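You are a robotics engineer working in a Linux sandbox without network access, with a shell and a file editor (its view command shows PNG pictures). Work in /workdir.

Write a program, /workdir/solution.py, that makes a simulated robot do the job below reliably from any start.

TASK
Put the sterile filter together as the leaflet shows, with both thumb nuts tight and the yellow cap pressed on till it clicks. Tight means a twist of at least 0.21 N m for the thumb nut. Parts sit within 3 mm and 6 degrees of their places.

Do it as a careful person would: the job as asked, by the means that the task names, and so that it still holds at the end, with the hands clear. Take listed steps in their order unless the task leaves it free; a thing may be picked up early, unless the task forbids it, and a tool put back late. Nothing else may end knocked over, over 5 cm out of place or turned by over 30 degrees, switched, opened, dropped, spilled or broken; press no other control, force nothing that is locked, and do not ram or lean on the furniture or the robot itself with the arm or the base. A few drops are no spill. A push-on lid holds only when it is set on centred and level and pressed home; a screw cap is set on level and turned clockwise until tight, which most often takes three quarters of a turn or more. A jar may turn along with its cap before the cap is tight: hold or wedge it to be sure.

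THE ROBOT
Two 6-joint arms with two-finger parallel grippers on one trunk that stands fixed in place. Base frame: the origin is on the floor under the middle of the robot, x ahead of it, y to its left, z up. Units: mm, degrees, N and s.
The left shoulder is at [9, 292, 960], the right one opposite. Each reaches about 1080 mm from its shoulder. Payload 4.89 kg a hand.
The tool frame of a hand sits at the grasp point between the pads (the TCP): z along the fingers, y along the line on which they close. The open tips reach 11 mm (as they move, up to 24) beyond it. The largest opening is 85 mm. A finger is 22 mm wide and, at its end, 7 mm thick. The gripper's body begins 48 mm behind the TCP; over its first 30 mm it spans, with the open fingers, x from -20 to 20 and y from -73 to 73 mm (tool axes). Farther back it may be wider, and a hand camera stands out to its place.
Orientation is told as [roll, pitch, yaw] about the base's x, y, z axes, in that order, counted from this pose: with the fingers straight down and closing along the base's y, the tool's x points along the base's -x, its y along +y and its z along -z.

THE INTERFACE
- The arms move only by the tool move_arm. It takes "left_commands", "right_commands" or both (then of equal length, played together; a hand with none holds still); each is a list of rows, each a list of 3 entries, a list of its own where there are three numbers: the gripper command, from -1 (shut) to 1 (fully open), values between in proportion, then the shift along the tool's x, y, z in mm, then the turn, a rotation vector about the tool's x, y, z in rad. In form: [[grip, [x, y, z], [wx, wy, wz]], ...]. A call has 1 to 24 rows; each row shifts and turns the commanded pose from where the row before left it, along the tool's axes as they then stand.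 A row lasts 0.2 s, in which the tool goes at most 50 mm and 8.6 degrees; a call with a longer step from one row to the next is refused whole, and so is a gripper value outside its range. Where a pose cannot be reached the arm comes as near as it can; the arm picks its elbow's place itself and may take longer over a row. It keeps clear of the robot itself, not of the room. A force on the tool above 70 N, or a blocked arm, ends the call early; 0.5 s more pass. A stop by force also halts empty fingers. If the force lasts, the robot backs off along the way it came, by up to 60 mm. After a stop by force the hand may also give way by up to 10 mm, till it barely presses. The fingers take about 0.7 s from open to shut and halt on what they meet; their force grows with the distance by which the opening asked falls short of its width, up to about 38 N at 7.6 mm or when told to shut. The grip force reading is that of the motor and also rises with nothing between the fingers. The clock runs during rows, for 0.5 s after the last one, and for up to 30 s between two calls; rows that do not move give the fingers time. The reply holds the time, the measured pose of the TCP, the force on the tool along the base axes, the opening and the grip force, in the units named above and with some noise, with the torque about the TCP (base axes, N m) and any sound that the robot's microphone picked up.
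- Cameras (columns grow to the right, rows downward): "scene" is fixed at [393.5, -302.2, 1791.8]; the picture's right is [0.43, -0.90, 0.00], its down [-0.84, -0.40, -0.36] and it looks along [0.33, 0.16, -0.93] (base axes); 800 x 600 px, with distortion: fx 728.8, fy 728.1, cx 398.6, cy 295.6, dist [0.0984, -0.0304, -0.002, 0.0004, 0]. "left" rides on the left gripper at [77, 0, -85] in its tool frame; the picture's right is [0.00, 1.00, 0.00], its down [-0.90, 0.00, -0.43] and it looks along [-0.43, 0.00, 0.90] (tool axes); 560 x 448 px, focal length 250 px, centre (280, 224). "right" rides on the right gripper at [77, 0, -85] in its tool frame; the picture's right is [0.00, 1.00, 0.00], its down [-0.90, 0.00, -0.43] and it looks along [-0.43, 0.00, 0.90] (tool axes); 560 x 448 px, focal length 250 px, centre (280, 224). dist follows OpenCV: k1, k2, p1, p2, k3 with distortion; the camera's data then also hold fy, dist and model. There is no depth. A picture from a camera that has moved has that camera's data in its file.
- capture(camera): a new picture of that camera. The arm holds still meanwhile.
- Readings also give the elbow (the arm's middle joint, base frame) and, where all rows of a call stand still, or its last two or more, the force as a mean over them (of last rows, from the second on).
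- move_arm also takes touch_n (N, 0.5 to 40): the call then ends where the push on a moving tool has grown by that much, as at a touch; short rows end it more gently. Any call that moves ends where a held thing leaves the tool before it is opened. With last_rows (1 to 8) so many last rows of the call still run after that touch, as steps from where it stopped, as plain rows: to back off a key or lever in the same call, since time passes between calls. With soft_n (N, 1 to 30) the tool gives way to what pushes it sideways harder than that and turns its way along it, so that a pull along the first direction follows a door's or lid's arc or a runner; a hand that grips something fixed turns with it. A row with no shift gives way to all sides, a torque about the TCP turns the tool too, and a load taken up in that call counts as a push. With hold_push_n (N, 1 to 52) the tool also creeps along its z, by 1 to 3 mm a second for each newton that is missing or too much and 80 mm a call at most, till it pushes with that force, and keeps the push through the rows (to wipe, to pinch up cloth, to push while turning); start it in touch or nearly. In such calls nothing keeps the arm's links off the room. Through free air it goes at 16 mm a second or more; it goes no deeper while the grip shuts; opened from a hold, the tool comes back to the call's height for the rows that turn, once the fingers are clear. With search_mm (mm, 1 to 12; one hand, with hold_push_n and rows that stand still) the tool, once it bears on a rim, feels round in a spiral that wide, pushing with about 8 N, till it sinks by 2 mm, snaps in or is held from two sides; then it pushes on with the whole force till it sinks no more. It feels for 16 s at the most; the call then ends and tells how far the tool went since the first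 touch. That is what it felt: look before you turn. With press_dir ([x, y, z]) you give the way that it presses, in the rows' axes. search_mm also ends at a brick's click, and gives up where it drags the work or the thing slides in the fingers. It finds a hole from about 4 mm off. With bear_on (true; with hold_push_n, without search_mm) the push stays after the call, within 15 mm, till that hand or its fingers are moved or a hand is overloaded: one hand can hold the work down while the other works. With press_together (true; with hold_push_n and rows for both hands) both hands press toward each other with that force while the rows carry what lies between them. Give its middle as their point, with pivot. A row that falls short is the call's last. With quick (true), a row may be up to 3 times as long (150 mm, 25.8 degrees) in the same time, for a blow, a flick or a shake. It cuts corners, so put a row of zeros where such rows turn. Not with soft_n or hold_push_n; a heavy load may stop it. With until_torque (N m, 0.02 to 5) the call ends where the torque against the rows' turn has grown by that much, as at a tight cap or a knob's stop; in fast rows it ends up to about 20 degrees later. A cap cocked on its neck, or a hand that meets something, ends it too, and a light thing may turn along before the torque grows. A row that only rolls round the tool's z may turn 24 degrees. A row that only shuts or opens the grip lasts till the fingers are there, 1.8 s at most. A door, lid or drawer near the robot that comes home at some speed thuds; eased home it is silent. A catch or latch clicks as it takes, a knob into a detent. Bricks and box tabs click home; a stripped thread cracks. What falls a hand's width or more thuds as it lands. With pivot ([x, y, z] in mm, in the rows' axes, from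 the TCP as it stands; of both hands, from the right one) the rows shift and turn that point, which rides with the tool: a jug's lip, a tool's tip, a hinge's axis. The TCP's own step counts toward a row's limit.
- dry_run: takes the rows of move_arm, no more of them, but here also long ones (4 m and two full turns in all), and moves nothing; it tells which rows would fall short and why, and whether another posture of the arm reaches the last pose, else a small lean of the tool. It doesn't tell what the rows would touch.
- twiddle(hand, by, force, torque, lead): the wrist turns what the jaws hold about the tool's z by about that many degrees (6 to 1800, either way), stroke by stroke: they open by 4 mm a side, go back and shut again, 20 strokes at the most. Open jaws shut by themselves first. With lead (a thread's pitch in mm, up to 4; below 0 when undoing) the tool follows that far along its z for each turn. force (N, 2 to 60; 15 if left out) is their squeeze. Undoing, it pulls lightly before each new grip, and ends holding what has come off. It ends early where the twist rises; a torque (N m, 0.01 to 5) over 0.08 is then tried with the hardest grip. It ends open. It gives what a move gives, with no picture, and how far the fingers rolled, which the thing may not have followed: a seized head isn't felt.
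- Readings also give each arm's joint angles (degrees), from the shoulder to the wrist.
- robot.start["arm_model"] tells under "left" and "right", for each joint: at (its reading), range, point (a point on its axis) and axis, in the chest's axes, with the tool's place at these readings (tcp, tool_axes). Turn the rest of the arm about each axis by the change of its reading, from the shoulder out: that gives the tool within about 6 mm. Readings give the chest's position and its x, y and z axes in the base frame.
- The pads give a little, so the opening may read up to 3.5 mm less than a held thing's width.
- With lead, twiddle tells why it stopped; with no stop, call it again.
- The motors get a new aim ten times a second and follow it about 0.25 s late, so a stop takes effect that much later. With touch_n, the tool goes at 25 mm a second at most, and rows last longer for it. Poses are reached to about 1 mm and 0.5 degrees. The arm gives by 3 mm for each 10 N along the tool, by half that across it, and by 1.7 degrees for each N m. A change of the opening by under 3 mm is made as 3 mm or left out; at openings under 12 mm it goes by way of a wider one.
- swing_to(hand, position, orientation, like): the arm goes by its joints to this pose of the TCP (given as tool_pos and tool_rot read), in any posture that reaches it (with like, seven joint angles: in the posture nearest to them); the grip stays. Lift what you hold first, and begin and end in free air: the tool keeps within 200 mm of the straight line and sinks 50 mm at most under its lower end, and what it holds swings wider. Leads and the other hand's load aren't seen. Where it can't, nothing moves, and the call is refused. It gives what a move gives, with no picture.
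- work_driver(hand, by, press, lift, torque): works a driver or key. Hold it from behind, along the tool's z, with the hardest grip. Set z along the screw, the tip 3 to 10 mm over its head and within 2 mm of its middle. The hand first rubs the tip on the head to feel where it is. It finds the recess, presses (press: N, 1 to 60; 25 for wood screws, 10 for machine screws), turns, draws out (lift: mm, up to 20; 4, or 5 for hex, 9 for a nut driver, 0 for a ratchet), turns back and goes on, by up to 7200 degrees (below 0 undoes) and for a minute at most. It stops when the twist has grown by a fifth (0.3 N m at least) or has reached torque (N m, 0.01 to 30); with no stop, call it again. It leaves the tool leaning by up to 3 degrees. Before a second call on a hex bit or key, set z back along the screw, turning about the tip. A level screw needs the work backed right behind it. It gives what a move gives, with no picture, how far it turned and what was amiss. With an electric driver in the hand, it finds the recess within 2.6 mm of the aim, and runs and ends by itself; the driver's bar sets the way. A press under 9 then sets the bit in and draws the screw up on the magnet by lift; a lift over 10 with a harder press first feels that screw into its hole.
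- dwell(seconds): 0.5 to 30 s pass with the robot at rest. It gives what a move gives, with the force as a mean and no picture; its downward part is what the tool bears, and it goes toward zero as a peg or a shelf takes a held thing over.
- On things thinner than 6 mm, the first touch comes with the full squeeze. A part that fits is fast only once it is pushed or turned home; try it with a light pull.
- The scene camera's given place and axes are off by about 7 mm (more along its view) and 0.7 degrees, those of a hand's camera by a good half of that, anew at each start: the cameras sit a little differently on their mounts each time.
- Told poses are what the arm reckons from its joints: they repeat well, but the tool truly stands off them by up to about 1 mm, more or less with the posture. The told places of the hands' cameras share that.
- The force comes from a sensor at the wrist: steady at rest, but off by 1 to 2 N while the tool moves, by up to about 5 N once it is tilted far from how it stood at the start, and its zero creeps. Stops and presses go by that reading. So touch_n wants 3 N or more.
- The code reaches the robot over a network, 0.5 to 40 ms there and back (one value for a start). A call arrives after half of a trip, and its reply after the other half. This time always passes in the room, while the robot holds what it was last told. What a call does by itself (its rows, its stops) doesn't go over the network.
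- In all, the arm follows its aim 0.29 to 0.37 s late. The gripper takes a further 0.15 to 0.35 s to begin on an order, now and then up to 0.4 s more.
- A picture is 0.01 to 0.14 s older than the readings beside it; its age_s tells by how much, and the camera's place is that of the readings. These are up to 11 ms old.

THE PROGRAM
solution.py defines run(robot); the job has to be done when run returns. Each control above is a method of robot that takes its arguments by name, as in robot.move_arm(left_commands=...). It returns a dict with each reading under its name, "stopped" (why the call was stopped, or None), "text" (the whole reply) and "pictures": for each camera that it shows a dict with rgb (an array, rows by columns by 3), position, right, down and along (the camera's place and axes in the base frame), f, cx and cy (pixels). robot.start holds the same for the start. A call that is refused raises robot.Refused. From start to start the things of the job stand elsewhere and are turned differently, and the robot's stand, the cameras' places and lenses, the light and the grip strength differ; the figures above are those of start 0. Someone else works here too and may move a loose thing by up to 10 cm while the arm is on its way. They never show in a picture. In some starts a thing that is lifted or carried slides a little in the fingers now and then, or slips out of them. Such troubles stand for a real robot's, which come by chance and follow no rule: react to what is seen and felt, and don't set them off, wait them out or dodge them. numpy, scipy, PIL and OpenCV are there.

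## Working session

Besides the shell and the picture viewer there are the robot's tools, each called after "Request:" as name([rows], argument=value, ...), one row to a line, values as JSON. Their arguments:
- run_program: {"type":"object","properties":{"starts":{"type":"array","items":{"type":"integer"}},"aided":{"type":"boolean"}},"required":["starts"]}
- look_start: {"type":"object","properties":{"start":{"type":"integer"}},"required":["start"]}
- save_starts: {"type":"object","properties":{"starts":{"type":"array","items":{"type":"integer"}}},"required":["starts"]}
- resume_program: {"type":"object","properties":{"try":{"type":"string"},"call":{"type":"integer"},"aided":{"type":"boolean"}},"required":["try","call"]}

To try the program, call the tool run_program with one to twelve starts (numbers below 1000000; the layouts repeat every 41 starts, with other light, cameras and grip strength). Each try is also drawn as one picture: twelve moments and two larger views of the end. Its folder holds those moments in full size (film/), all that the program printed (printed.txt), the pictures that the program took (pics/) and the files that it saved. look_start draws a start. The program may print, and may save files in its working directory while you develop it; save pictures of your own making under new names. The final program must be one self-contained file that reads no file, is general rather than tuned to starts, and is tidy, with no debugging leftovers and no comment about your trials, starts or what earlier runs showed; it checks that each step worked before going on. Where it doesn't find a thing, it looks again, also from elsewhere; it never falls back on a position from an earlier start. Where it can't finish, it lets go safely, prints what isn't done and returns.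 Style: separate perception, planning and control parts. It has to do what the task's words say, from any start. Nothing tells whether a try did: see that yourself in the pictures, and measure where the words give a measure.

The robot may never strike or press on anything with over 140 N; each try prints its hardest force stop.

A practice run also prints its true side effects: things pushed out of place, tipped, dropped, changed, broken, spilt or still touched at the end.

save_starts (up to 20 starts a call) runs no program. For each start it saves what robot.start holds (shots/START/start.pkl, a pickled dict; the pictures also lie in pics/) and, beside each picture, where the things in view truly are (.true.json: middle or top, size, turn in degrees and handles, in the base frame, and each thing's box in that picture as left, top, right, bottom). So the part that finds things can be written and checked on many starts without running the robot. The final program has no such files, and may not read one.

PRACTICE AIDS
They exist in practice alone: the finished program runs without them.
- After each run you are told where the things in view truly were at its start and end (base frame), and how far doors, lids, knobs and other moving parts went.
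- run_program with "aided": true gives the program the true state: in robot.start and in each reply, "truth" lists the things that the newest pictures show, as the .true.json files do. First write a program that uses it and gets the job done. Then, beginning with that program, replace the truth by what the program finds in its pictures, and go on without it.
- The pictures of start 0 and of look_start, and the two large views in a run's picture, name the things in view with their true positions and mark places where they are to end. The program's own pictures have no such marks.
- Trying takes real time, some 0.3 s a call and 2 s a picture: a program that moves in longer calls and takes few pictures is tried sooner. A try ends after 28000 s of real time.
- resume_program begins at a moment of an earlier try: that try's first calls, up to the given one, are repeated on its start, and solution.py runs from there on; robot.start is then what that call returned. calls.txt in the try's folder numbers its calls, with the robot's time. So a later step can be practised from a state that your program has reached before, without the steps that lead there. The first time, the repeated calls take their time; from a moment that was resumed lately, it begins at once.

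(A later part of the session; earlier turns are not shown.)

```bash
cd /workdir && cat src/e_plan.py
```

```text
# ======================================================================================
# Planning. An aim is a pose of the TCP: (x, y, z, yaw, pitch).
# ======================================================================================

SHOULDER = np.array([60.0, -420.0, 960.0])      # the right one; the left arm is its mirror image
UPPER_ARM, FOREARM, WRIST_OFFSET, WRIST_LINK, TOOL_LENGTH = 425.0, 392.0, 134.0, 100.0, 242.0
LONGEST_STRETCH, WRIST_RANGE = 804.0, 166.0
MIRROR = {"right": np.array([1, 1, 1]), "left": np.array([1, -1, 1])}
PARKED = {"right": np.array([500.0, -330, 1030, 0, 0]), "left": np.array([450.0, 330, 1070, 0, 0])}
TRAVEL_MARGIN, CARRY_MARGIN, WORK_MARGIN, EDGE_MARGIN = 14.0, 8.0, 2.5, 60.0
BALL_EXCESS = 6.0               # how far the balls that cover the hand may stand out from it
STAND_OFF, CARRY_HEIGHT, HOVER, RELEASE_PLAY = 58.0, 18.0, 10.0, 11.0
OVER_STUDS = STUD_HEIGHT + 52   # the height of the TCP at which the fingers are clear of the whole filter


def tool_axes(aims):
    return Rotation.from_euler("ZY", np.asarray(aims)[..., 3:], degrees=True).as_matrix() * (-1, 1, -1)


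def tool_frame(aim):
    return Frame(np.array(aim[:3], float), tool_axes(aim))


def shifted(aim, shift):
    return aim + np.r_[shift, 0, 0]


def backed_off(aims, distance=STAND_OFF):
    return aims - distance * tool_axes(aims)[..., 2] @ np.eye(3, 5)


def toward_shoulder(side, aim):
    way = (SHOULDER * MIRROR[side] - aim[:3]) * (1, 1, 0)
    return way / np.linalg.norm(way)


def effort(a, b):
    """About how far any point of the hand travels between two aims."""
    return np.linalg.norm((b - a) * (1, 1, 1, 1.5, 3), axis=-1)


def along(way):
    """Closely spaced aims on the straight lines between these."""
    return np.concatenate([np.linspace(a, b, int(effort(a, b) / 10) + 2) for a, b in zip(way, way[1:])])


def arm_balls(side, aims):
    """Balls (x, y, z, radius) that cover the arm at each aim, and whether the arm reaches it."""
    axes = tool_axes(aims) * MIRROR[side][:, None]
    fingers = axes[:, :, 2]
    wrist = aims[:, :3] * MIRROR[side] - TOOL_LENGTH * fingers - SHOULDER
    spread = np.maximum(np.hypot(wrist[:, 0], wrist[:, 1]), WRIST_OFFSET)
    heading = np.arctan2(wrist[:, 1], wrist[:, 0]) - np.arcsin(WRIST_OFFSET / spread)
    ahead = np.c_[np.cos(heading), np.sin(heading), 0 * heading]
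    across = np.cross(UP, ahead)
    link = np.cross(fingers, across)
    link /= np.linalg.norm(link, axis=1, keepdims=True)
    end = wrist - WRIST_LINK * link - WRIST_OFFSET * across
    stretch = np.linalg.norm(end, axis=1, keepdims=True)
    span = (stretch ** 2 + UPPER_ARM ** 2 - FOREARM ** 2) / (2 * stretch)
    rise = np.sqrt(np.maximum(UPPER_ARM ** 2 - span ** 2, 0))
    elbow = (span * end + rise * np.cross(end, across)) / stretch
    balls = [(elbow + 138 * across, 72), (elbow, 68), (end - 15 * across, 41), (end + 65 * across, 45),
             (wrist - 115 * link, 45), (wrist - 55 * link, 45)]
    balls += [(elbow + (end - elbow) * share + 7 * across, 50) for share in np.arange(1, 8) / 8]
    balls = np.stack([np.c_[(centre + SHOULDER) * MIRROR[side], np.full(len(aims), radius)]
                      for centre, radius in balls], axis=1)
    roll_ok = -(axes[:, :, 0] * link).sum(axis=1) > np.cos(np.radians(WRIST_RANGE))
    roll_ok &= abs(np.degrees(heading) - aims[:, 3] * MIRROR[side][1]) < WRIST_RANGE
    return balls, (stretch[:, 0] < LONGEST_STRETCH) & (stretch[:, 0] > 250) & roll_ok


def hand_balls(opening):
    """Balls (x, y, z, radius) that cover the hand, in the tool frame."""
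    tip, half = fingertip_reach(opening), opening / 2
    finger = [(x, half + 3.5, tip - 4, 4) for x in (-7.5, 0, 7.5)]
    finger += [(x, half + 7, tip - back, 7) for x in (-5, 5) for back in (13, 23, 33)]
    finger += [(x, half + 17, tip - 53, 15) for x in (-5, 5)]
    finger += [(0, half * 0.5 + 31, -62, 21), (0, 42, -82, 22), (0, 14, -72, 23)]
    body = [(81, 0, -100, 25), (52, 0, -108, 16), (-38, 0, -102, 23), (0, 0, -118, 39), (0, 0, -145, 40)]
    body += [(0, 0, z, 44) for z in (-175, -205, -235, -265)]
    return np.r_[finger, np.array(finger) * (1, -1, 1, 1), body]


def part_balls(kind, frame):
    """Points round a part's body, as balls without radius."""
    corners = polygon(kind)
    edges = zip(corners, np.roll(corners, -1, axis=0))
    rim = np.concatenate([np.linspace(a, b, int(np.linalg.norm(b - a) / 12) + 1, endpoint=False) for a, b in edges])
    points = frame.outer(prism(rim, 0, kind.height))
    return np.c_[points, np.zeros(len(points))]


class Space:
    """The free space between the things on the table, the two walls and the neighbouring bench."""

    def __init__(self, world, *without):
        self.floor, self.low, self.high = world.height, world.low, world.high
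        (front, right), (back, left) = world.low, world.high
        room = [box_corners((-900, 2000), (right - 900, right - 18), (0, 2500)),
                box_corners((back + 18, back + 900), (-1500, 1500), (0, 2500)),
                box_corners((-900, front - 45), (right - 900, right + 5), (0, 2500)),
                box_corners((front - 400, back), (left + 80, left + 900), (0, self.floor + 70)),
                box_corners((front - 400, back), (left + 200, left + 900), (0, self.floor + 150)),
                leaflet_corners(Frame.upright(front + 12, left + 120 + LEAFLET_WIDTH / 2, self.floor + 5))]
        studs = world.studs() if world.base in without else []
        self.faces = [bounding_planes(corners) for corners in room + studs + world.solids(*without)]

    def gap(self, balls):
        """The distance from each ball to the nearest solid."""
        points = np.c_[balls[..., :3].reshape(-1, 3), np.ones(balls[..., 0].size)].T
        nearest = np.min([(faces @ points).max(axis=0) for faces in self.faces], axis=0)
        return nearest.reshape(balls.shape[:-1]) - balls[..., 3]

    def clearance(self, side, aims, body):
        """The room left round the arm and the body's balls at each aim; -inf where it is out of reach."""
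        aims = np.atleast_2d(aims)
        arm, possible = arm_balls(side, aims)
        centres = body[:, :3] @ tool_axes(aims).transpose(0, 2, 1) + aims[:, None, :3]
        hand = np.dstack([centres, np.tile(body[:, 3], (len(aims), 1))])
        possible &= (hand[..., 2] - hand[..., 3]).min(axis=1) > self.floor - 0.5
        room = np.full(len(aims), -np.inf)
        if possible.any():
            room[possible] = self.gap(np.concatenate([arm, hand], axis=1)[possible]).min(axis=1)
        return room

    def within_reach(self, side, aim, body, margin):
        """The aim, drawn toward the robot as far as is needed to leave this margin; or None."""
        ways = (toward_shoulder(side, aim), np.array([0, 1, 0]) * MIRROR[side])
        shifts = sorted(itertools.product(range(0, 200, 10), range(0, 120, 20)), key=sum)
        aims = np.array([shifted(aim, np.dot(shift, ways)) for shift in shifts])
        good = np.flatnonzero(self.clearance(side, aims, body) > margin)
        return aims[good[0]] if len(good) else None

    def route(self, side, start, goal, body):
        """The aims of a short way to the goal that keeps as clear of things as it can."""
        stops = []
        for end, other in ((start, goal), (goal, start)):
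            middle = np.r_[(end[:2] + other[:2]) / 2, end[2:]]
            heights = {max(end[2], self.floor + height) for height in (0, 140, 215, 260, 330)}
            inward = shifted(end, (0, 80, 0) * MIRROR[side])
            for place, z, back, turn in itertools.product((end, middle, inward), heights, (0, 70, 170), (end, other)):
                stops.append(shifted(np.r_[place[:2], z, turn[3:]], back * toward_shoulder(side, place)))
        for margin in (TRAVEL_MARGIN, 6.0, 1.0):
            way = self._search(side, start, goal, body, stops, margin)
            if way:
                return way
        raise Trouble(f"the {side} hand finds no free way")

    def low_route(self, side, start, goal, body):
        """A way for a load that leads close over the table and round things rather than over them, or None."""
        sideways = np.cross(UP, (goal - start)[:3] + 1e-3)
        sideways /= np.linalg.norm(sideways)
        choices = itertools.product((0, 0.33, 0.67, 1), (-120, -60, 0, 60, 120), (0, 20, 50, 80), (start, goal))
        stops = np.array([shifted(np.r_[(start + share * (goal - start))[:3], turn[3:]], aside * sideways + rise * UP)
                          for share, aside, rise, turn in choices])
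        well_on_table = np.array([self.low + EDGE_MARGIN, self.high - EDGE_MARGIN, start[:2], goal[:2]])
        stops[:, :2] = np.clip(stops[:, :2], well_on_table.min(axis=0), well_on_table.max(axis=0))
        return self._search(side, start, goal, body, stops, CARRY_MARGIN, climb_cost=3)

    def _search(self, side, start, goal, body, stops, margin, climb_cost=0):
        """A lazy best-first search for a way by any of these stops. Near tight ends less room will do."""
        ends = np.clip(self.clearance(side, [start, goal], body) - 1, -30, margin)

        def is_free(a, b):
            aims = along([a, b])
            away = [np.linalg.norm(aims[:, :3] - end[:3], axis=1) for end in (start, goal)]
            needed = np.minimum(*(end + 0.12 * np.maximum(far - 25, 0) for end, far in zip(ends, away)))
            enough = self.clearance(side, aims, body) >= np.minimum(needed, margin)
            return (enough | (effort(aims, start) < 12)).all()

        stops = np.unique(np.round([*stops, backed_off(start), backed_off(goal)], 3), axis=0)
        nodes = np.array([start, goal, *stops[self.clearance(side, stops, body) > ends.min()]])
        queue, reached = [(0.0, 0.0, (0,))], set()
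        while queue:
            _, cost, path = heapq.heappop(queue)
            last = path[-1]
            if last in reached or (last and not is_free(nodes[path[-2]], nodes[last])):
                continue
            if last == 1:
                return [nodes[i] for i in path[1:]]
            reached.add(last)
            onward = cost + effort(nodes[last], nodes) + climb_cost * abs(nodes[:, 2] - nodes[last, 2]) + 60
            hopes = onward + 1.3 * effort(nodes, goal)
            for i in set(range(len(nodes))) - reached:
                heapq.heappush(queue, (hopes[i], onward[i], path + (i,)))
        return None


@dataclass(frozen=True)
class Hold:
    """Where the fingers take a part."""
    width: float
    height: float       # over the part's underside, of the point of the pads that lies PAD_DEPTH from their tips
    any_yaw: bool = True


PAD_DEPTH = 6.0
PITCHES = np.arange(-51, 52, 3)
STEEPEST_SET_DOWN = -45.5   # beyond this pitch the camera meets the table
# The first hold is the one for fitting the part; a second one serves only to fetch it.
HOLDS = {BASE: [Hold(2 * CUP_RADIUS, 30)], DISC: [Hold(46, 10.5)], RING: [Hold(56, 8.5)], BARREL: [Hold(56, 27)],
         SEAL: [Hold(54, 11)], PLATE: [Hold(56, 7.5, any_yaw=False), Hold(9, 23.5)], NUT: [Hold(30, 10)],
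         CAP: [Hold(20, 10)]}


@dataclass
class Grasp:
    side: str
    hold: Hold
    aim: np.ndarray
    before: np.ndarray      # the aim from which the hand goes straight in
    opening: float
    merit: float
    tip_by: float = 0.0     # the change of pitch before the part is set down


def grasp_aims(kind, hold, frame, turns):
    """For rows of (yaw, pitch), the aims at which the pads lie on a part's axis, clear of what it lies on."""
    turns = np.atleast_2d(turns)
    lean = np.radians(abs(turns[:, 1]))
    pad_points = np.tile(frame.outer(hold.height * UP), (len(turns), 1))
    lowest = lowest_point(kind, frame) + 1.5 + 12 * np.sin(lean) + PAD_DEPTH * np.cos(lean)
    pad_points[:, 2] = np.maximum(pad_points[:, 2], lowest)
    return backed_off(np.c_[pad_points, turns], fingertip_reach(hold.width) - PAD_DEPTH)


def half_turns(yaw):
    return wrapped(yaw, 180) + np.array([-180, 0, 180])


def plan_grasp(space, kind, frame, side="right", hold=None, pitches=(0,), yaws=None, usual=(0, 0), margin=WORK_MARGIN):
    """The roomiest way for a hand to come down on a part at this frame, near the usual (yaw, pitch); or None."""
    hold, rise = hold or HOLDS[kind][0], STUD_HEIGHT if kind is BASE else STAND_OFF
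    if yaws is None:
        yaws = np.arange(-200, 201, 5.0) if hold.any_yaw else half_turns(frame.yaw)
    every_aim = grasp_aims(kind, hold, frame, list(itertools.product(yaws, pitches)))
    every_aim = every_aim[arm_balls(side, shifted(every_aim, CARRY_HEIGHT * UP))[1]]
    grasps = []
    for play in (18, 8) if len(every_aim) else ():
        body = hand_balls(hold.width + play)
        room_there = space.clearance(side, every_aim, body)
        aims, room_there = every_aim[room_there >= margin], room_there[room_there >= margin]
        if not len(aims):
            continue
        approaches = [shifted(aims, rise * UP)]
        if any(pitches):
            ahead = np.cross(tool_axes(aims)[..., 1], UP)
            approaches += [backed_off(aims, rise), approaches[0] - rise / 2 * ahead[:, :1] * ahead @ np.eye(3, 5)]
        for befores in approaches:
            steps = np.linspace(aims, befores, int(rise / 19) + 1)[1:]
            room = np.min([space.clearance(side, step, body) for step in steps] + [room_there], axis=0)
            merit = np.minimum(room, 18) + 0.6 * play - abs(aims[:, 3:] - usual) @ (0.02, 0.25) - 100 * (room < margin)
            best = merit.argmax()
            if room[best] >= margin:
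                grasps.append(Grasp(side, hold, aims[best], befores[best], hold.width + play, merit[best]))
    return max(grasps, key=lambda grasp: grasp.merit, default=None)


def adapted(grasp, kind, planned, frame):
    """The grasp for a part that has turned out to lie at this frame, near the planned one."""
    turned = 0 if grasp.hold.any_yaw else wrapped(frame.yaw - planned.yaw, 180)
    aim = grasp_aims(kind, grasp.hold, frame, grasp.aim[3:] + (turned, 0))[0]
    return replace(grasp, aim=aim, before=grasp.before + aim - grasp.aim)


@dataclass
class Seating:
    """How the right hand brings a part onto the filter."""
    aim: np.ndarray     # with the part at rest
    away: np.ndarray    # to which the empty hand rises
    entry: list         # from low beside the base, up and across to just over the seat


def fall_risk(world, foot, hover):
    """A cost for the harm that a load could come to if it fell while it is raised at one aim and taken to another."""
    base, (*way, rise) = world.base.frame, (foot - hover)[:3] * (1, 1, -1)
    exposure = np.linalg.norm(way)
    lengthwise, sideways = way @ base.axes[:2, :2]
    falls = base.axes @ ((0, np.sign(sideways), 0) if abs(sideways) > 0.3 * exposure else (np.sign(lengthwise), 0, 0))
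    runway = (world.to_open_edges(base.origin) / np.maximum(falls[:2] * (-1, 1), 0.1)).min()
    return 9 * exposure + max(400 - runway, 0) + 0.11 * rise ** 2 * np.exp(-world.to_open_edges(foot).min() / 100)


def plan_seatings(world, part, held, start):
    """Ways to seat a part that is held like this, the safest first."""
    space, kind, base = Space(world, part), part.kind, world.base.frame
    width = HOLDS[kind][0].width
    load = part_balls(kind, held)
    body = np.r_[hand_balls(width), load]
    rest = world.seat(part).outer([0, 0, SEAT_TRAVEL.get(kind, 0)])
    yaws = wrapped(base.yaw + held.yaw, 180) + np.arange(-180, 181, 10 if kind.is_round else 180)
    bearings, distances = circle(1, 0, 24) @ base.axes.T, np.arange(30, 170, 4)
    options = []
    for yaw in yaws[abs(yaws) < 200]:
        aim = np.r_[rest - tool_axes([0, 0, 0, yaw, 0]) @ held.origin, yaw, 0]
        away = over_studs(world, aim)
        room = space.clearance("right", along([aim, away]), hand_balls(width + RELEASE_PLAY)).min()
        if room < 0.5:
            continue
        hover = shifted(aim, (LEAD_IN[kind] + HOVER + kind.height / 7) * UP)
        rims = base.inner(tool_frame(aim).outer(load[:, :3]) + distances[:, None, None] * bearings[:, None, None])
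        nearest = distances[(depth_outside(BASE, rims).min(axis=2) > CARRY_MARGIN + 2).argmax(axis=1)]
        shifts = np.concatenate([bearings * (nearest[:, None] + extra) for extra in (0, 12, 25, 45)])
        feet = np.array([shifted(np.r_[aim[:2], start[2], aim[3:]], shift) for shift in shifts])
        feet = feet[world.to_open_edges(feet).min(axis=1) > 20]
        feet = feet[space.clearance("right", feet, body) > CARRY_MARGIN]
        for foot, extra in itertools.product(feet, (0, 25, 60, 110)):
            over = shifted(hover, extra * UP)
            cost = fall_risk(world, foot, over) + 12 * extra + effort(start, foot) + 40 * max(5 - room, 0)
            options.append((cost, Seating(aim, away, [foot, np.r_[foot[:2], over[2:]], over, hover])))
    return (seating for _, seating in sorted(options, key=lambda option: option[0])
            if space.clearance("right", along(seating.entry), body).min() > 3)


def over_studs(world, aim):
    return np.r_[aim[:2], world.height + OVER_STUDS, aim[3:]]


def plan_carry(world, part, held, start):
    """The best seating for the right hand's load, and the way to where its entry begins."""
    space = Space(world, part)
    body = np.r_[hand_balls(HOLDS[part.kind][0].width), part_balls(part.kind, held)]
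    seatings = list(itertools.islice(plan_seatings(world, part, held, start), 6))
    if not seatings:
        raise Trouble(f"there is no room to fit the {part.kind.name}")
    for seating in seatings:
        way = space.low_route("right", start, seating.entry[0], body)
        if way:
            return seating, way
    return seatings[0], space.route("right", start, seatings[0].entry[0], body)


def lean_of(frame, yaw):
    """By how much a part's axis leans toward this yaw, counted like a pitch."""
    ahead, _, up = frame.axes[:, 2] @ about_z(yaw)
    return np.degrees(np.arctan2(ahead, up))


def handlings(kind, frame, righting):
    """Ways to handle a part, as (hold, yaws, tip_by): those that bring it nearer to upright, or else just move it."""
    axis = frame.axes[:, 2]
    if abs(axis[2]) > 0.98:
        tips = (-90, 90) if righting and axis[2] < 0 else (0,)
        return list(itertools.product(HOLDS[kind], [None], tips))
    bearing, ways = np.degrees(np.arctan2(axis[1], axis[0])), []
    for hold in HOLDS[kind]:
        if hold.any_yaw or abs(frame.axes[2, 1]) < 0.25:
            for yaw in half_turns(bearing if hold.any_yaw else frame.yaw):
                lean = lean_of(frame, yaw)
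                wanted = 90 * (np.sign(lean) * (abs(lean) > 97) if righting else np.round(lean / 90))
                ways.append((hold, [yaw], np.clip(wanted - lean, -96, 96)))
    if abs(axis[2]) < 0.3 and not righting:
        ways.append((Hold(kind.height, kind.height / 2), half_turns(bearing + 90), 0))
    return ways


def plan_handling(space, kind, frame, righting=True, margin=WORK_MARGIN):
    """The best grasp by either hand, leaning as need be, or None."""
    grasps = []
    for side, (hold, yaws, tip_by) in itertools.product(MIRROR, handlings(kind, frame, righting)):
        pitches = [pitch for pitch in PITCHES if STEEPEST_SET_DOWN < pitch + tip_by <= PITCHES[-1] or not tip_by]
        grasp = plan_grasp(space, kind, frame, side, hold, pitches, yaws, (0, -tip_by / 2), margin)
        if grasp:
            grasp.tip_by = tip_by
            grasp.merit += 3 * (side == "right") + 6 * (hold is HOLDS[kind][0])
            grasps.append(grasp)
    return max(grasps, key=lambda grasp: grasp.merit, default=None)


def plan_fetch(space, kind, frame):
    """A grasp for a part that the right hand cannot take upright, or None."""
    choices = itertools.product((WORK_MARGIN, -1, -BALL_EXCESS), (True, False))
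    grasps = (plan_handling(space, kind, frame, righting, margin) for margin, righting in choices)
    return next(filter(None, grasps), None)


def plan_lift(space, side, aim, body):
    """The aim to which a load is raised: just off the table, or clear of what it lay among."""
    aims = np.array([shifted(aim, rise * UP) for rise in np.arange(CARRY_HEIGHT, 130, 6)])
    return aims[(space.clearance(side, aims, body) > -1).argmax()]


def free_places(world, space, kind, attitudes, start, keep_off):
    """Frames in which a part may rest on the table, with the index of their attitude; near and roomy ones first."""
    base = world.base.frame
    places = plan_grid(world.low + 45, world.high - 45, 20).reshape(-1, 2)
    detour = np.linalg.norm(places - start[:2], axis=1) + 0.7 * np.linalg.norm(places - base.origin[:2], axis=1)
    choices = sorted((far + 2400 / room, room, *place) for far, place in zip(detour, places) for room in (35, 20, 8))
    for (_, room, *place), (index, axes) in itertools.product(choices, enumerate(attitudes)):
        frame = Frame(np.r_[place, 0] - axes[:, 2] * kind.height / 2, axes)
        frame.origin[2] += world.height - lowest_point(kind, frame)
        rim = part_balls(kind, frame)
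        on_table = (rim[:, :2] > world.low + 12).all() and (rim[:, :2] < world.high - 12).all()
        if on_table and space.gap(rim).min() > room and depth_outside(BASE, base.inner(rim[:, :3])).min() > keep_off:
            yield index, frame


def plan_set_down(world, part, taken, held, keep_off):
    """The grasp with which a held part is put down where it can next be taken upright, or tipped further."""
    space, kind, pitch = Space(world, part), part.kind, taken.aim[4] + taken.tip_by
    yaws = sorted(taken.aim[3] + np.arange(-360, 361, 45), key=lambda yaw: abs(yaw) + abs(yaw - taken.aim[3]))[:8]
    attitudes = [tool_axes([0, 0, 0, yaw, pitch]) @ held.axes for yaw in yaws]
    upright = attitudes[0][2, 2] > 0.9
    any_yaw = upright and kind.is_round
    for index, frame in free_places(world, space, kind, [np.eye(3)] if any_yaw else attitudes, taken.aim, keep_off):
        nearby = [Frame(frame.origin + shift, frame.axes) for shift in ((20, 15, 0), (0, -15, 0), (0, 0, 0))]
        if upright and not all(plan_grasp(space, kind, near) for near in nearby):
            continue
        grasp = plan_grasp(space, kind, frame, taken.side, taken.hold, [pitch], None if any_yaw else [yaws[index]],
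                           usual=(taken.aim[3], pitch))
        if grasp and (upright or all(plan_handling(space, kind, near) for near in nearby)):
            return grasp
    raise Trouble(f"there is no free place for the {kind.name}")


def plan_fastening(world, part, fingertip_height, opening):
    """An upright aim on the axis of a fitted part, with the fingertips this high over its underside."""
    place = part.frame.outer((fingertip_height + fingertip_reach(opening)) * UP)
    aims = np.array([np.r_[place, yaw, 0] for yaw in (0, 15, -15, 30, -30, 45, -45)])
    above = [over_studs(world, aim) for aim in aims]
    room = Space(world, part, world.base, world.plate).clearance("right", above, hand_balls(opening))
    return aims[np.minimum(room, TRAVEL_MARGIN).argmax()]


def studs_in_reach(base, spare):
    """Whether the right hand can stand upright over both studs, with this much reach to spare."""
    aims = [np.r_[base.outer([x, 0, OVER_STUDS]) + (spare, 0, 0), 0, 0] for x in (-STUD_OFFSET, STUD_OFFSET)]
    return arm_balls("right", np.array(aims))[1].all()


def plan_base_shift(world):
    """The least shift that brings the studs within reach, and the parts that lie in its way."""
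    base = world.base.frame
    fixed = [bounding_planes(solid) for solid in world.solids(*world.placed())]
    options = []
    for bearing in range(-60, 61, 10):
        way = about_z(bearing) @ toward_shoulder("right", base.origin)
        distances = (d for d in range(6, 300, 3) if studs_in_reach(Frame(base.origin + d * way, base.axes), spare=12))
        distance = next(distances, None)
        if distance is None:
            continue
        sweep = [Frame(base.origin + d * way, base.axes) for d in np.linspace(4, distance, 8)]
        rims = np.concatenate([part_balls(BASE, frame) for frame in sweep])[:, :3]
        if all(height_over(planes, rims).min() > 3 for planes in fixed) and (rims[:, :2] > world.low).all():
            blockers = [part for part in world.loose() if depth_outside(part.kind, part.frame.inner(rims)).min() < 22]
            options.append((distance + 12 * len(blockers), distance * way, blockers))
    if not options:
        raise Trouble("the base cannot be brought within reach")
    return min(options, key=lambda option: option[0])[1:]


def plan_overlooks(world, target, body, now):
    """Two aims that show a point of the filter from different sides, and as much as can be of the base."""
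    choices = np.array(list(itertools.product(range(-180, 181, 15), (0, -12, -24), (0, 25, 50, 77))))
    aims = np.c_[np.tile(np.r_[target[:2], world.height + STUD_HEIGHT + 55], (len(choices), 1)), choices[:, :2]]
    to_eye = tool_axes(aims) @ CAMERA_PLACE
    aims[:, :2] += (tool_axes(aims)[:, :, 0] * choices[:, 2:] - to_eye)[:, :2]
    eyes = aims[:, :3] + to_eye
    covered = np.maximum(65 - abs(world.base.frame.inner(eyes)[:, 1]), 0) if world.plate.fitted else choices[:, 2] / 4
    alone = np.where(Space(world).clearance("right", aims, body) > TRAVEL_MARGIN, 4 * covered, np.inf)
    apart = np.linalg.norm((eyes[:, None] - eyes)[..., :2], axis=2)
    costs = (alone + effort(now, aims))[:, None] + alone + effort(aims[:, None], aims) + 6 * np.maximum(75 - apart, 0)
    if np.isinf(costs.min()):
        raise Trouble("there is no room to look at the filter")
    return aims[list(np.unravel_index(costs.argmin(), costs.shape))]


def lookouts(world, side):
    """Aims from which a hand's camera overlooks the table, the most telling ones first."""
    (front, right), left, z = world.low, world.high[1], world.height + 305
    if side == "left":
        return np.array([(front + 130, left - 110, z, 0, -8), (front + 230, left - 90, z, 0, -20)])
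    return np.array([(front + 140, right + 245, z, 0, -8), (front + 140, right + 430, z, 0, -8),
                     (front + 250, right + 230, z, -25, -20), (front + 170, right + 530, z - 60, 70, -10),
                     (front + 200, right + 300, z - 60, -90, 0), (front + 60, right + 400, z - 60, 0, 0)])


def calibration_aims(base):
    """Aims that show the base from many sides and in many parts of the picture."""
    around = [(-10, 0, 275, -135, 0), (0, -70, 205, -90, 0), (-20, 60, 205, -70, -20), (-50, 100, 205, 0, -12),
              (55, 0, 205, 0, 0), (-50, -100, 205, 0, -12), (-20, -60, 205, 70, -20), (0, 70, 205, 90, 0),
              (-10, 0, 275, 135, 0)]
    return [shifted(np.array(aim, float), base.origin) for aim in around]


def close_up_aims(space, base, body, now):
    """Up to two aims low over the base's cup that show it from opposite sides, the nearer one first."""
    yaws = wrapped(base.yaw, 180) + np.add.outer([-180, 0, 180], [-30, -15, 0, 15, 30]).ravel()
    aims = np.array([np.r_[base.origin + 110 * UP, yaw, 0] for yaw in yaws])
    aims = aims[space.clearance("right", aims, body) > TRAVEL_MARGIN]
    return min(itertools.permutations(aims, 2), default=(),
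               key=lambda pair: abs(abs(pair[0][3] - pair[1][3]) - 180) + 0.1 * abs(pair[0][3] - now[3]))


def aims_around(space, side, target, body):
    """Aims from which the camera sees a point from all sides, each as low as there is room."""
    aims = []
    for yaw in (-140, -70, 0, 70, 140):
        options = np.array([np.r_[target - back * about_z(yaw + swing)[:, 0] + height * UP, yaw + swing, pitch]
                            for height in (90, 130, 170, 220) for back in (0.4 * height, 0, -50)
                            for swing in (0, -20, 20) for pitch in (0, -15)])
        aims += list(options[space.clearance(side, options, body) > TRAVEL_MARGIN + 2][:1])
    return aims
```

```bash
cd /workdir && cat src/f_control.py; sed -n 1,260p src/g_job.py
```

```text
# ======================================================================================
# Control
# ======================================================================================

MOST_ROWS = 24


class Dropped(Trouble):
    """A held part has left the fingers."""


class Bumped(Trouble):
    """The arm has met something that it did not expect."""


class Hand:
    """One arm with its gripper and camera."""

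    def __init__(self, robot, side):
        self.robot, self.side = robot, side
        self.reply = robot.start
        self.camera = Camera()
        self.sounds = ""
        self.asked_opening = self.opening
        self.commanded = self.frame

    def reading(self, name):
        return np.array(self.reply[f"{self.side}_{name}"], float)

    @property
    def opening(self):
        return float(np.clip(self.reading("width"), 0, 85))

    @property
    def frame(self):
        axes = Rotation.from_euler("xyz", self.reading("tool_rot"), degrees=True).as_matrix() * (-1, 1, -1)
        return Frame(self.reading("tool_pos"), axes)

    def aim_of(self, frame):
        """A frame near the present one as an aim, with the yaw counted as the wrist is wound."""
        yaw, pitch, _ = Rotation.from_matrix(frame.axes * (-1, 1, -1)).as_euler("ZYX", degrees=True)
        joints = self.reading("joint angles")
        wound = (joints[0] - joints[-1]) * MIRROR[self.side][1]
        return np.r_[frame.origin, wound + wrapped(yaw - wound), pitch]

    @property
    def aim(self):
        return self.aim_of(self.frame)

    def _ask(self, control, **arguments):
        try:
            return control(**arguments)
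        except self.robot.Refused as refusal:
            raise Trouble(f"the robot refused a call: {refusal}") from refusal

    def look(self):
        picture = self._ask(self.robot.capture, camera=self.side)["pictures"][self.side]
        return View(self.camera, picture, self.reading("tool_pos"), self.opening)

    def _send(self, frames, **options):
        """Plays one row for each frame. True if the call ended at a touch or twist that was asked for."""
        rows, grip = [], self.asked_opening / 42.5 - 1
        for before, after in zip([self.commanded] + frames, frames):
            step = before.inverse() @ after
            turn = Rotation.from_matrix(step.axes).as_rotvec()
            rows.append([grip, step.origin.round(4).tolist(), turn.round(7).tolist()])
        self.reply = self._ask(self.robot.move_arm, **{f"{self.side}_commands": rows}, **options)
        stopped = self.reply["stopped"]
        self.commanded = self.frame if stopped else frames[-1]
        self.sounds += self.reply.get("heard") or ""
        if stopped and "left the tool" in stopped:
            raise Dropped(stopped)
        if stopped and "asked" not in stopped and "search_mm" not in options:
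            raise Bumped(stopped)
        return bool(stopped)

    def move(self, aim, stride=36.0, **options):
        """Goes straight to an aim, easing in and out. True if a touch that was asked for ended it early."""
        for _ in range(2):
            start = self.aim_of(self.commanded)
            length = max(effort(start, aim) / stride, np.linalg.norm((aim - start)[3:]) / 8)
            if options:
                shares = np.linspace(0, 1, int(length) + 2)[1:]
            else:
                rows = np.arange(int(length) + 3)
                speeds = np.minimum(np.minimum(rows, rows[::-1]) + 1, 3)
                shares = np.r_[np.cumsum(speeds) / speeds.sum(), 1]
            frames = [tool_frame(start + (aim - start) * share) for share in shares]
            for first in range(0, len(frames), MOST_ROWS):
                if self._send(frames[first:first + MOST_ROWS], **options):
                    return True
            if self._catch_up() < 8:
                return False
        raise Bumped(f"the {self.side} arm fell short of its aim")

    def _catch_up(self):
        """Draws the commanded pose, which can only be reckoned, toward the measured one. Returns their distance."""
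        miss = self.commanded.inverse() @ self.frame
        turn = Rotation.from_matrix(miss.axes).as_rotvec(degrees=True)
        only_friction = np.linalg.norm(miss.origin) < 2 and np.linalg.norm(turn) < 0.8
        self.commanded = self.commanded.nudged(0.6 * np.r_[miss.origin, turn]) if only_friction else self.frame
        return np.linalg.norm(miss.origin)

    def settle(self, aim, point=(0, 0, 20), tolerance=0.3):
        """Works off what friction in the joints leaves of the way, as measured at a point of the tool."""
        for _ in range(5):
            miss = self.frame.outer(point) - tool_frame(aim).outer(point)
            if np.linalg.norm(miss * (1, 1, 0.3)) < tolerance and abs(self.aim[3] - aim[3]) < tolerance:
                break
            self.move(aim)

    def grip(self, opening):
        self.asked_opening = float(np.clip(opening, 0, 85))
        self._send([self.commanded])

    def feel_round(self, push):
        """Lets a held part that rests on a rim find its way in."""
        self._send([self.commanded] * 4, hold_push_n=push, search_mm=4)
        self.commanded = self.frame

    def twiddle(self, degrees, torque):
        """Screws on what is between the fingers. True once it takes this torque."""
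        self.reply = self._ask(self.robot.twiddle, hand=self.side, by=degrees, lead=THREAD_PITCH, torque=torque)
        self.commanded, self.asked_opening = self.frame, self.opening
        return "torque asked" in (self.reply["stopped"] or "")


# ======================================================================================
# The job
# ======================================================================================

NUT_TORQUE, LEAST_NUT_TORQUE = 0.32, 0.26
MOST_TRIES = 12


@dataclass
class Load:
    """A part in a hand."""
    part: Part
    grasp: Grasp
    frame: Frame        # in the tool frame


class Handler:
    """Moves the hands about the table, and finds, takes and puts down parts."""

    def __init__(self, robot):
        self.hands = {side: Hand(robot, side) for side in MIRROR}
        self.right, self.left = self.hands["right"], self.hands["left"]
        self.world = World()
        self.load = None

    # ---- getting about ----

    @property
    def carrier(self):
        return self.hands[self.load.grasp.side]

    def body(self, hand):
        balls = hand_balls(hand.opening)
        if self.load and hand is self.carrier:
            balls = np.r_[balls, part_balls(self.load.part.kind, self.load.frame)]
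        return balls

    def follow(self, hand, way):
        for aim in way:
            if effort(hand.aim, aim) > 2:
                hand.move(aim, 26.0 if self.load else 38.0)

    def travel(self, hand, goal):
        self.follow(hand, Space(self.world).route(hand.side, hand.aim, goal, self.body(hand)))

    def park(self, hand):
        if effort(hand.aim, PARKED[hand.side]) > 10:
            self.travel(hand, PARKED[hand.side])

    def use(self, side):
        """The hand of this side, with the other one out of its way."""
        self.park(self.left if side == "right" else self.right)
        return self.hands[side]

    def look_from(self, hand, aims, margin=25):
        """A view from each of these aims, or from as near to it as there is room."""
        for aim in aims:
            aim = Space(self.world).within_reach(hand.side, aim, self.body(hand), margin)
            if aim is not None:
                self.travel(self.use(hand.side), aim)
                yield hand.look()

    # ---- finding things ----

    def survey(self):
        """Maps the table, calibrates the cameras and finds the parts."""
        world, views = self.world, {}
        for hand, first in ((self.left, (600, 100, 1080, 0, -15)), (self.right, (600, -310, 1080, 0, -15))):
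            hand.move(np.array([min(hand.aim[0], first[0]), *first[1:3], 0, 0], float))
            hand.move(np.array(first, float))
            views[hand] = [hand.look()]
        world.map_table(views[self.left] + views[self.right])
        self.travel(self.left, lookouts(world, "left")[0])
        views[self.left].append(self.left.look())
        views[self.right] += self.look_from(self.right, lookouts(world, "right")[:2], 40)
        world.base.frame = world.sight(world.base, views[self.right][1:]) or self.search_base()
        close_views = self.calibrate_right()
        world.map_table(views[self.right] + close_views)
        for part in world.parts:
            part.frame = world.sight(part, views[self.right] + close_views[::4])
        world.calibrate_on_parts(views[self.left])
        world.map_table(views[self.right] + close_views + views[self.left])
        for part in world.parts:
            part.frame = part.frame or world.sight(part, views[self.left]) or self.search(part)
        dbg("table", world.low, world.high, world.height, self.right.camera.error, self.left.camera.error)
        dbg([(p.kind.name, p.frame.origin[:2].round(1).tolist()) for p in world.placed()])

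    def calibrate_right(self):
        """Finds the right camera's mounting error and the table's height from views of the base's drain."""
        world, hand = self.world, self.right
        for _ in range(3):
            views = list(self.look_from(hand, calibration_aims(world.base.frame), 28))
            if world.calibrate_on_base(views):
                aims = close_up_aims(Space(world), world.base.frame, self.body(hand), hand.aim)
                views += self.look_from(hand, aims, TRAVEL_MARGIN)
                if world.calibrate_on_base(views):
                    return views
            world.base.frame = self.search_base()
        raise Trouble("the camera could not be calibrated")

    def search(self, part):
        """The frame of a part that stands upright anywhere on the table, or None."""
        views = (view for hand in self.hands.values() for view in self.look_from(hand, lookouts(self.world, hand.side)))
        return next(filter(None, (self.world.sight(part, [view]) for view in views)), None)

    def search_base(self):
        frame = self.search(self.world.base)
        if frame is None:
            raise Trouble("the base is not to be found")
        return frame

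    def examine(self, part, place):
        """Looks from all sides for a part that lies any way up near this place. True if it is there."""
        world, space = self.world, Space(self.world)
        aims = {hand: aims_around(space, hand.side, place, hand_balls(85)) for hand in self.hands.values()}
        hand = self.right if len(aims[self.right]) >= min(3, len(aims[self.left])) else self.left
        hand.grip(85)
        views = list(self.look_from(hand, aims[hand], TRAVEL_MARGIN))
        frame = find_pose(views, part.kind, place, world.solids()) if len(views) > 1 else None
        if frame is None or not world.has_room_for(part, frame):
            return False
        world.note_pose(part, frame)
        return True

    def find(self, part):
        """Finds a part whose place is unknown, however it lies."""
        world, views = self.world, []
        if part.kind is PLATE or not part.tumbled:
            part.frame = self.search(part)
            part.tumbled = part.frame is None
            if not part.tumbled:
                return
        self.locate_filter()
        for hand in self.hands.values():
            views += self.look_from(hand, lookouts(world, hand.side))
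            for view in views:
                world.track(view)
            if any(self.examine(part, place) for place in world.seek(part, views)):
                return
        raise Hopeless(f"the {part.kind.name} is not to be found")

    def locate_filter(self, part=None):
        """Measures where the filter stands now, in two views that also show this part of it. Returns the views."""
        world, hand = self.world, self.use("right")
        for _ in range(4):
            aims = plan_overlooks(world, (part or world.base).frame.origin, self.body(hand), hand.aim)
            views = list(self.look_from(hand, aims, TRAVEL_MARGIN))
            if world.follow_filter(views):
                return views
            world.move_filter(world.sight(world.base, views, world.base.frame) or self.search_base())
        raise Trouble("the base could not be measured")

    # ---- handling parts ----

    def approach(self, part, plan):
        """Brings a hand before a part, planning anew while it is seen elsewhere. Returns the grasp, or None."""
        world, hard_to_see = self.world, part.tumbled
        for _ in range(MOST_TRIES):
            grasp = plan(Space(world, part), part.kind, part.frame)
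            if grasp is None:
                return None
            hand, expected = self.use(grasp.side), part.frame
            hand.grip(grasp.opening)
            self.travel(hand, grasp.before)
            if hard_to_see:
                return grasp
            view = hand.look()
            seen = world.sight(part, [view], expected)
            dbg("take", part.kind.name, grasp.side, grasp.aim, grasp.opening, expected.origin[:2], seen and seen.origin[:2])
            world.track(view, part)
            part.frame = seen or (self.search_base() if part is world.base else self.search(part))
            if part.frame is None:
                raise Trouble(f"the {part.kind.name} is gone")
            if displacement(part.kind, expected, part.frame) < 4:
                if seen:
                    return adapted(grasp, part.kind, expected, seen)
                hard_to_see = True
        raise Trouble(f"the {part.kind.name} does not stay in one place")

    def close_in(self, grasp):
        """Goes in and grips, and returns the tool's frame. At a touch or a wrong width it backs out instead."""
        hand = self.hands[grasp.side]
        if hand.move(grasp.aim, 5.0, touch_n=7):
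            hand.move(shifted(hand.aim, 2 * UP), 2.0)
        else:
            hand.settle(grasp.aim, tolerance=0.6)
        if np.linalg.norm((hand.aim - grasp.aim)[:3]) < 4:
            tool = hand.frame
            hand.grip(grasp.hold.width - 9)
            dbg("gripped", grasp.side, grasp.aim, grasp.tip_by, hand.opening, hand.reading("grasp_force"))
            if -4 < hand.opening - grasp.hold.width < 1.5:
                return tool
            hand.grip(grasp.opening)
        hand.move(grasp.before)
        return None

    def take(self, part, plan):
        """Makes a part the load, gripped as the plan says. False if there is no such grasp."""
        grasp = self.approach(part, plan)
        if grasp is None:
            return False
        frame, part.frame = part.frame, None
        tool = self.close_in(grasp)
        if tool is None:
            part.tumbled = True
            raise Trouble(f"the {part.kind.name} could not be gripped")
        held = tool.inverse() @ frame
        held.origin[1] -= held.outer(grasp.hold.height * UP)[1]     # the fingers centre it
        self.load = Load(part, grasp, held)
        return True

    def lift(self):
        hand = self.carrier
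        hand.move(plan_lift(Space(self.world), hand.side, self.load.grasp.aim, self.body(hand)), 20.0)

    def let_go(self, opening, away):
        """Opens the fingers where the load stands and backs off to an aim."""
        hand, part = self.carrier, self.load.part
        frame, self.load = hand.frame @ self.load.frame, None
        if not part.fitted:
            part.frame = Frame.upright(*frame.origin[:2], self.world.height, frame.yaw)
        hand.grip(opening)
        hand.move(away, 20.0)

    def set_down(self, keep_off=0.0):
        """Puts the load on a free place, at least this far from the base."""
        hand, load, space = self.carrier, self.load, Space(self.world)
        there = plan_set_down(self.world, load.part, load.grasp, load.frame, keep_off)
        sag = self.world.height - lowest_point(load.part.kind, tool_frame(there.aim) @ load.frame)
        trip = hand.side, hand.aim, shifted(there.aim, (CARRY_HEIGHT + sag) * UP), self.body(hand)
        self.follow(hand, space.low_route(*trip) or space.route(*trip))
        hand.move(shifted(there.aim, -6 * UP), 1.5, touch_n=4)
        self.let_go(there.opening, there.before)
        if load.part.tumbled:
            place, load.part.frame = (tool_frame(there.aim) @ load.frame).outer(load.part.kind.height / 2 * UP), None
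            self.examine(load.part, place)

    def fetch(self, part, keep_off=0.0):
        """Brings a part nearer, and nearer to upright."""
        if not self.take(part, plan_fetch):
            raise Hopeless(f"the {part.kind.name} lies where no hand can grip it")
        self.lift()
        self.set_down(keep_off)

    def note_drop(self):
        """Counts the load as lying anywhere, and takes the empty hand away."""
        if self.load:
            hand, load, self.load = self.carrier, self.load, None
            load.part.tumbled = True
            hand.grip(load.grasp.hold.width + RELEASE_PLAY)
            hand.move(shifted(hand.aim, 40 * UP), 5.0, touch_n=10)

    def give_up_load(self):
        """Lowers the load on the spot till it touches, and lets go."""
        self.carrier.move(np.r_[self.carrier.aim[:2], self.world.height, self.carrier.aim[3:]], 3.0, touch_n=5)
        self.note_drop()
```

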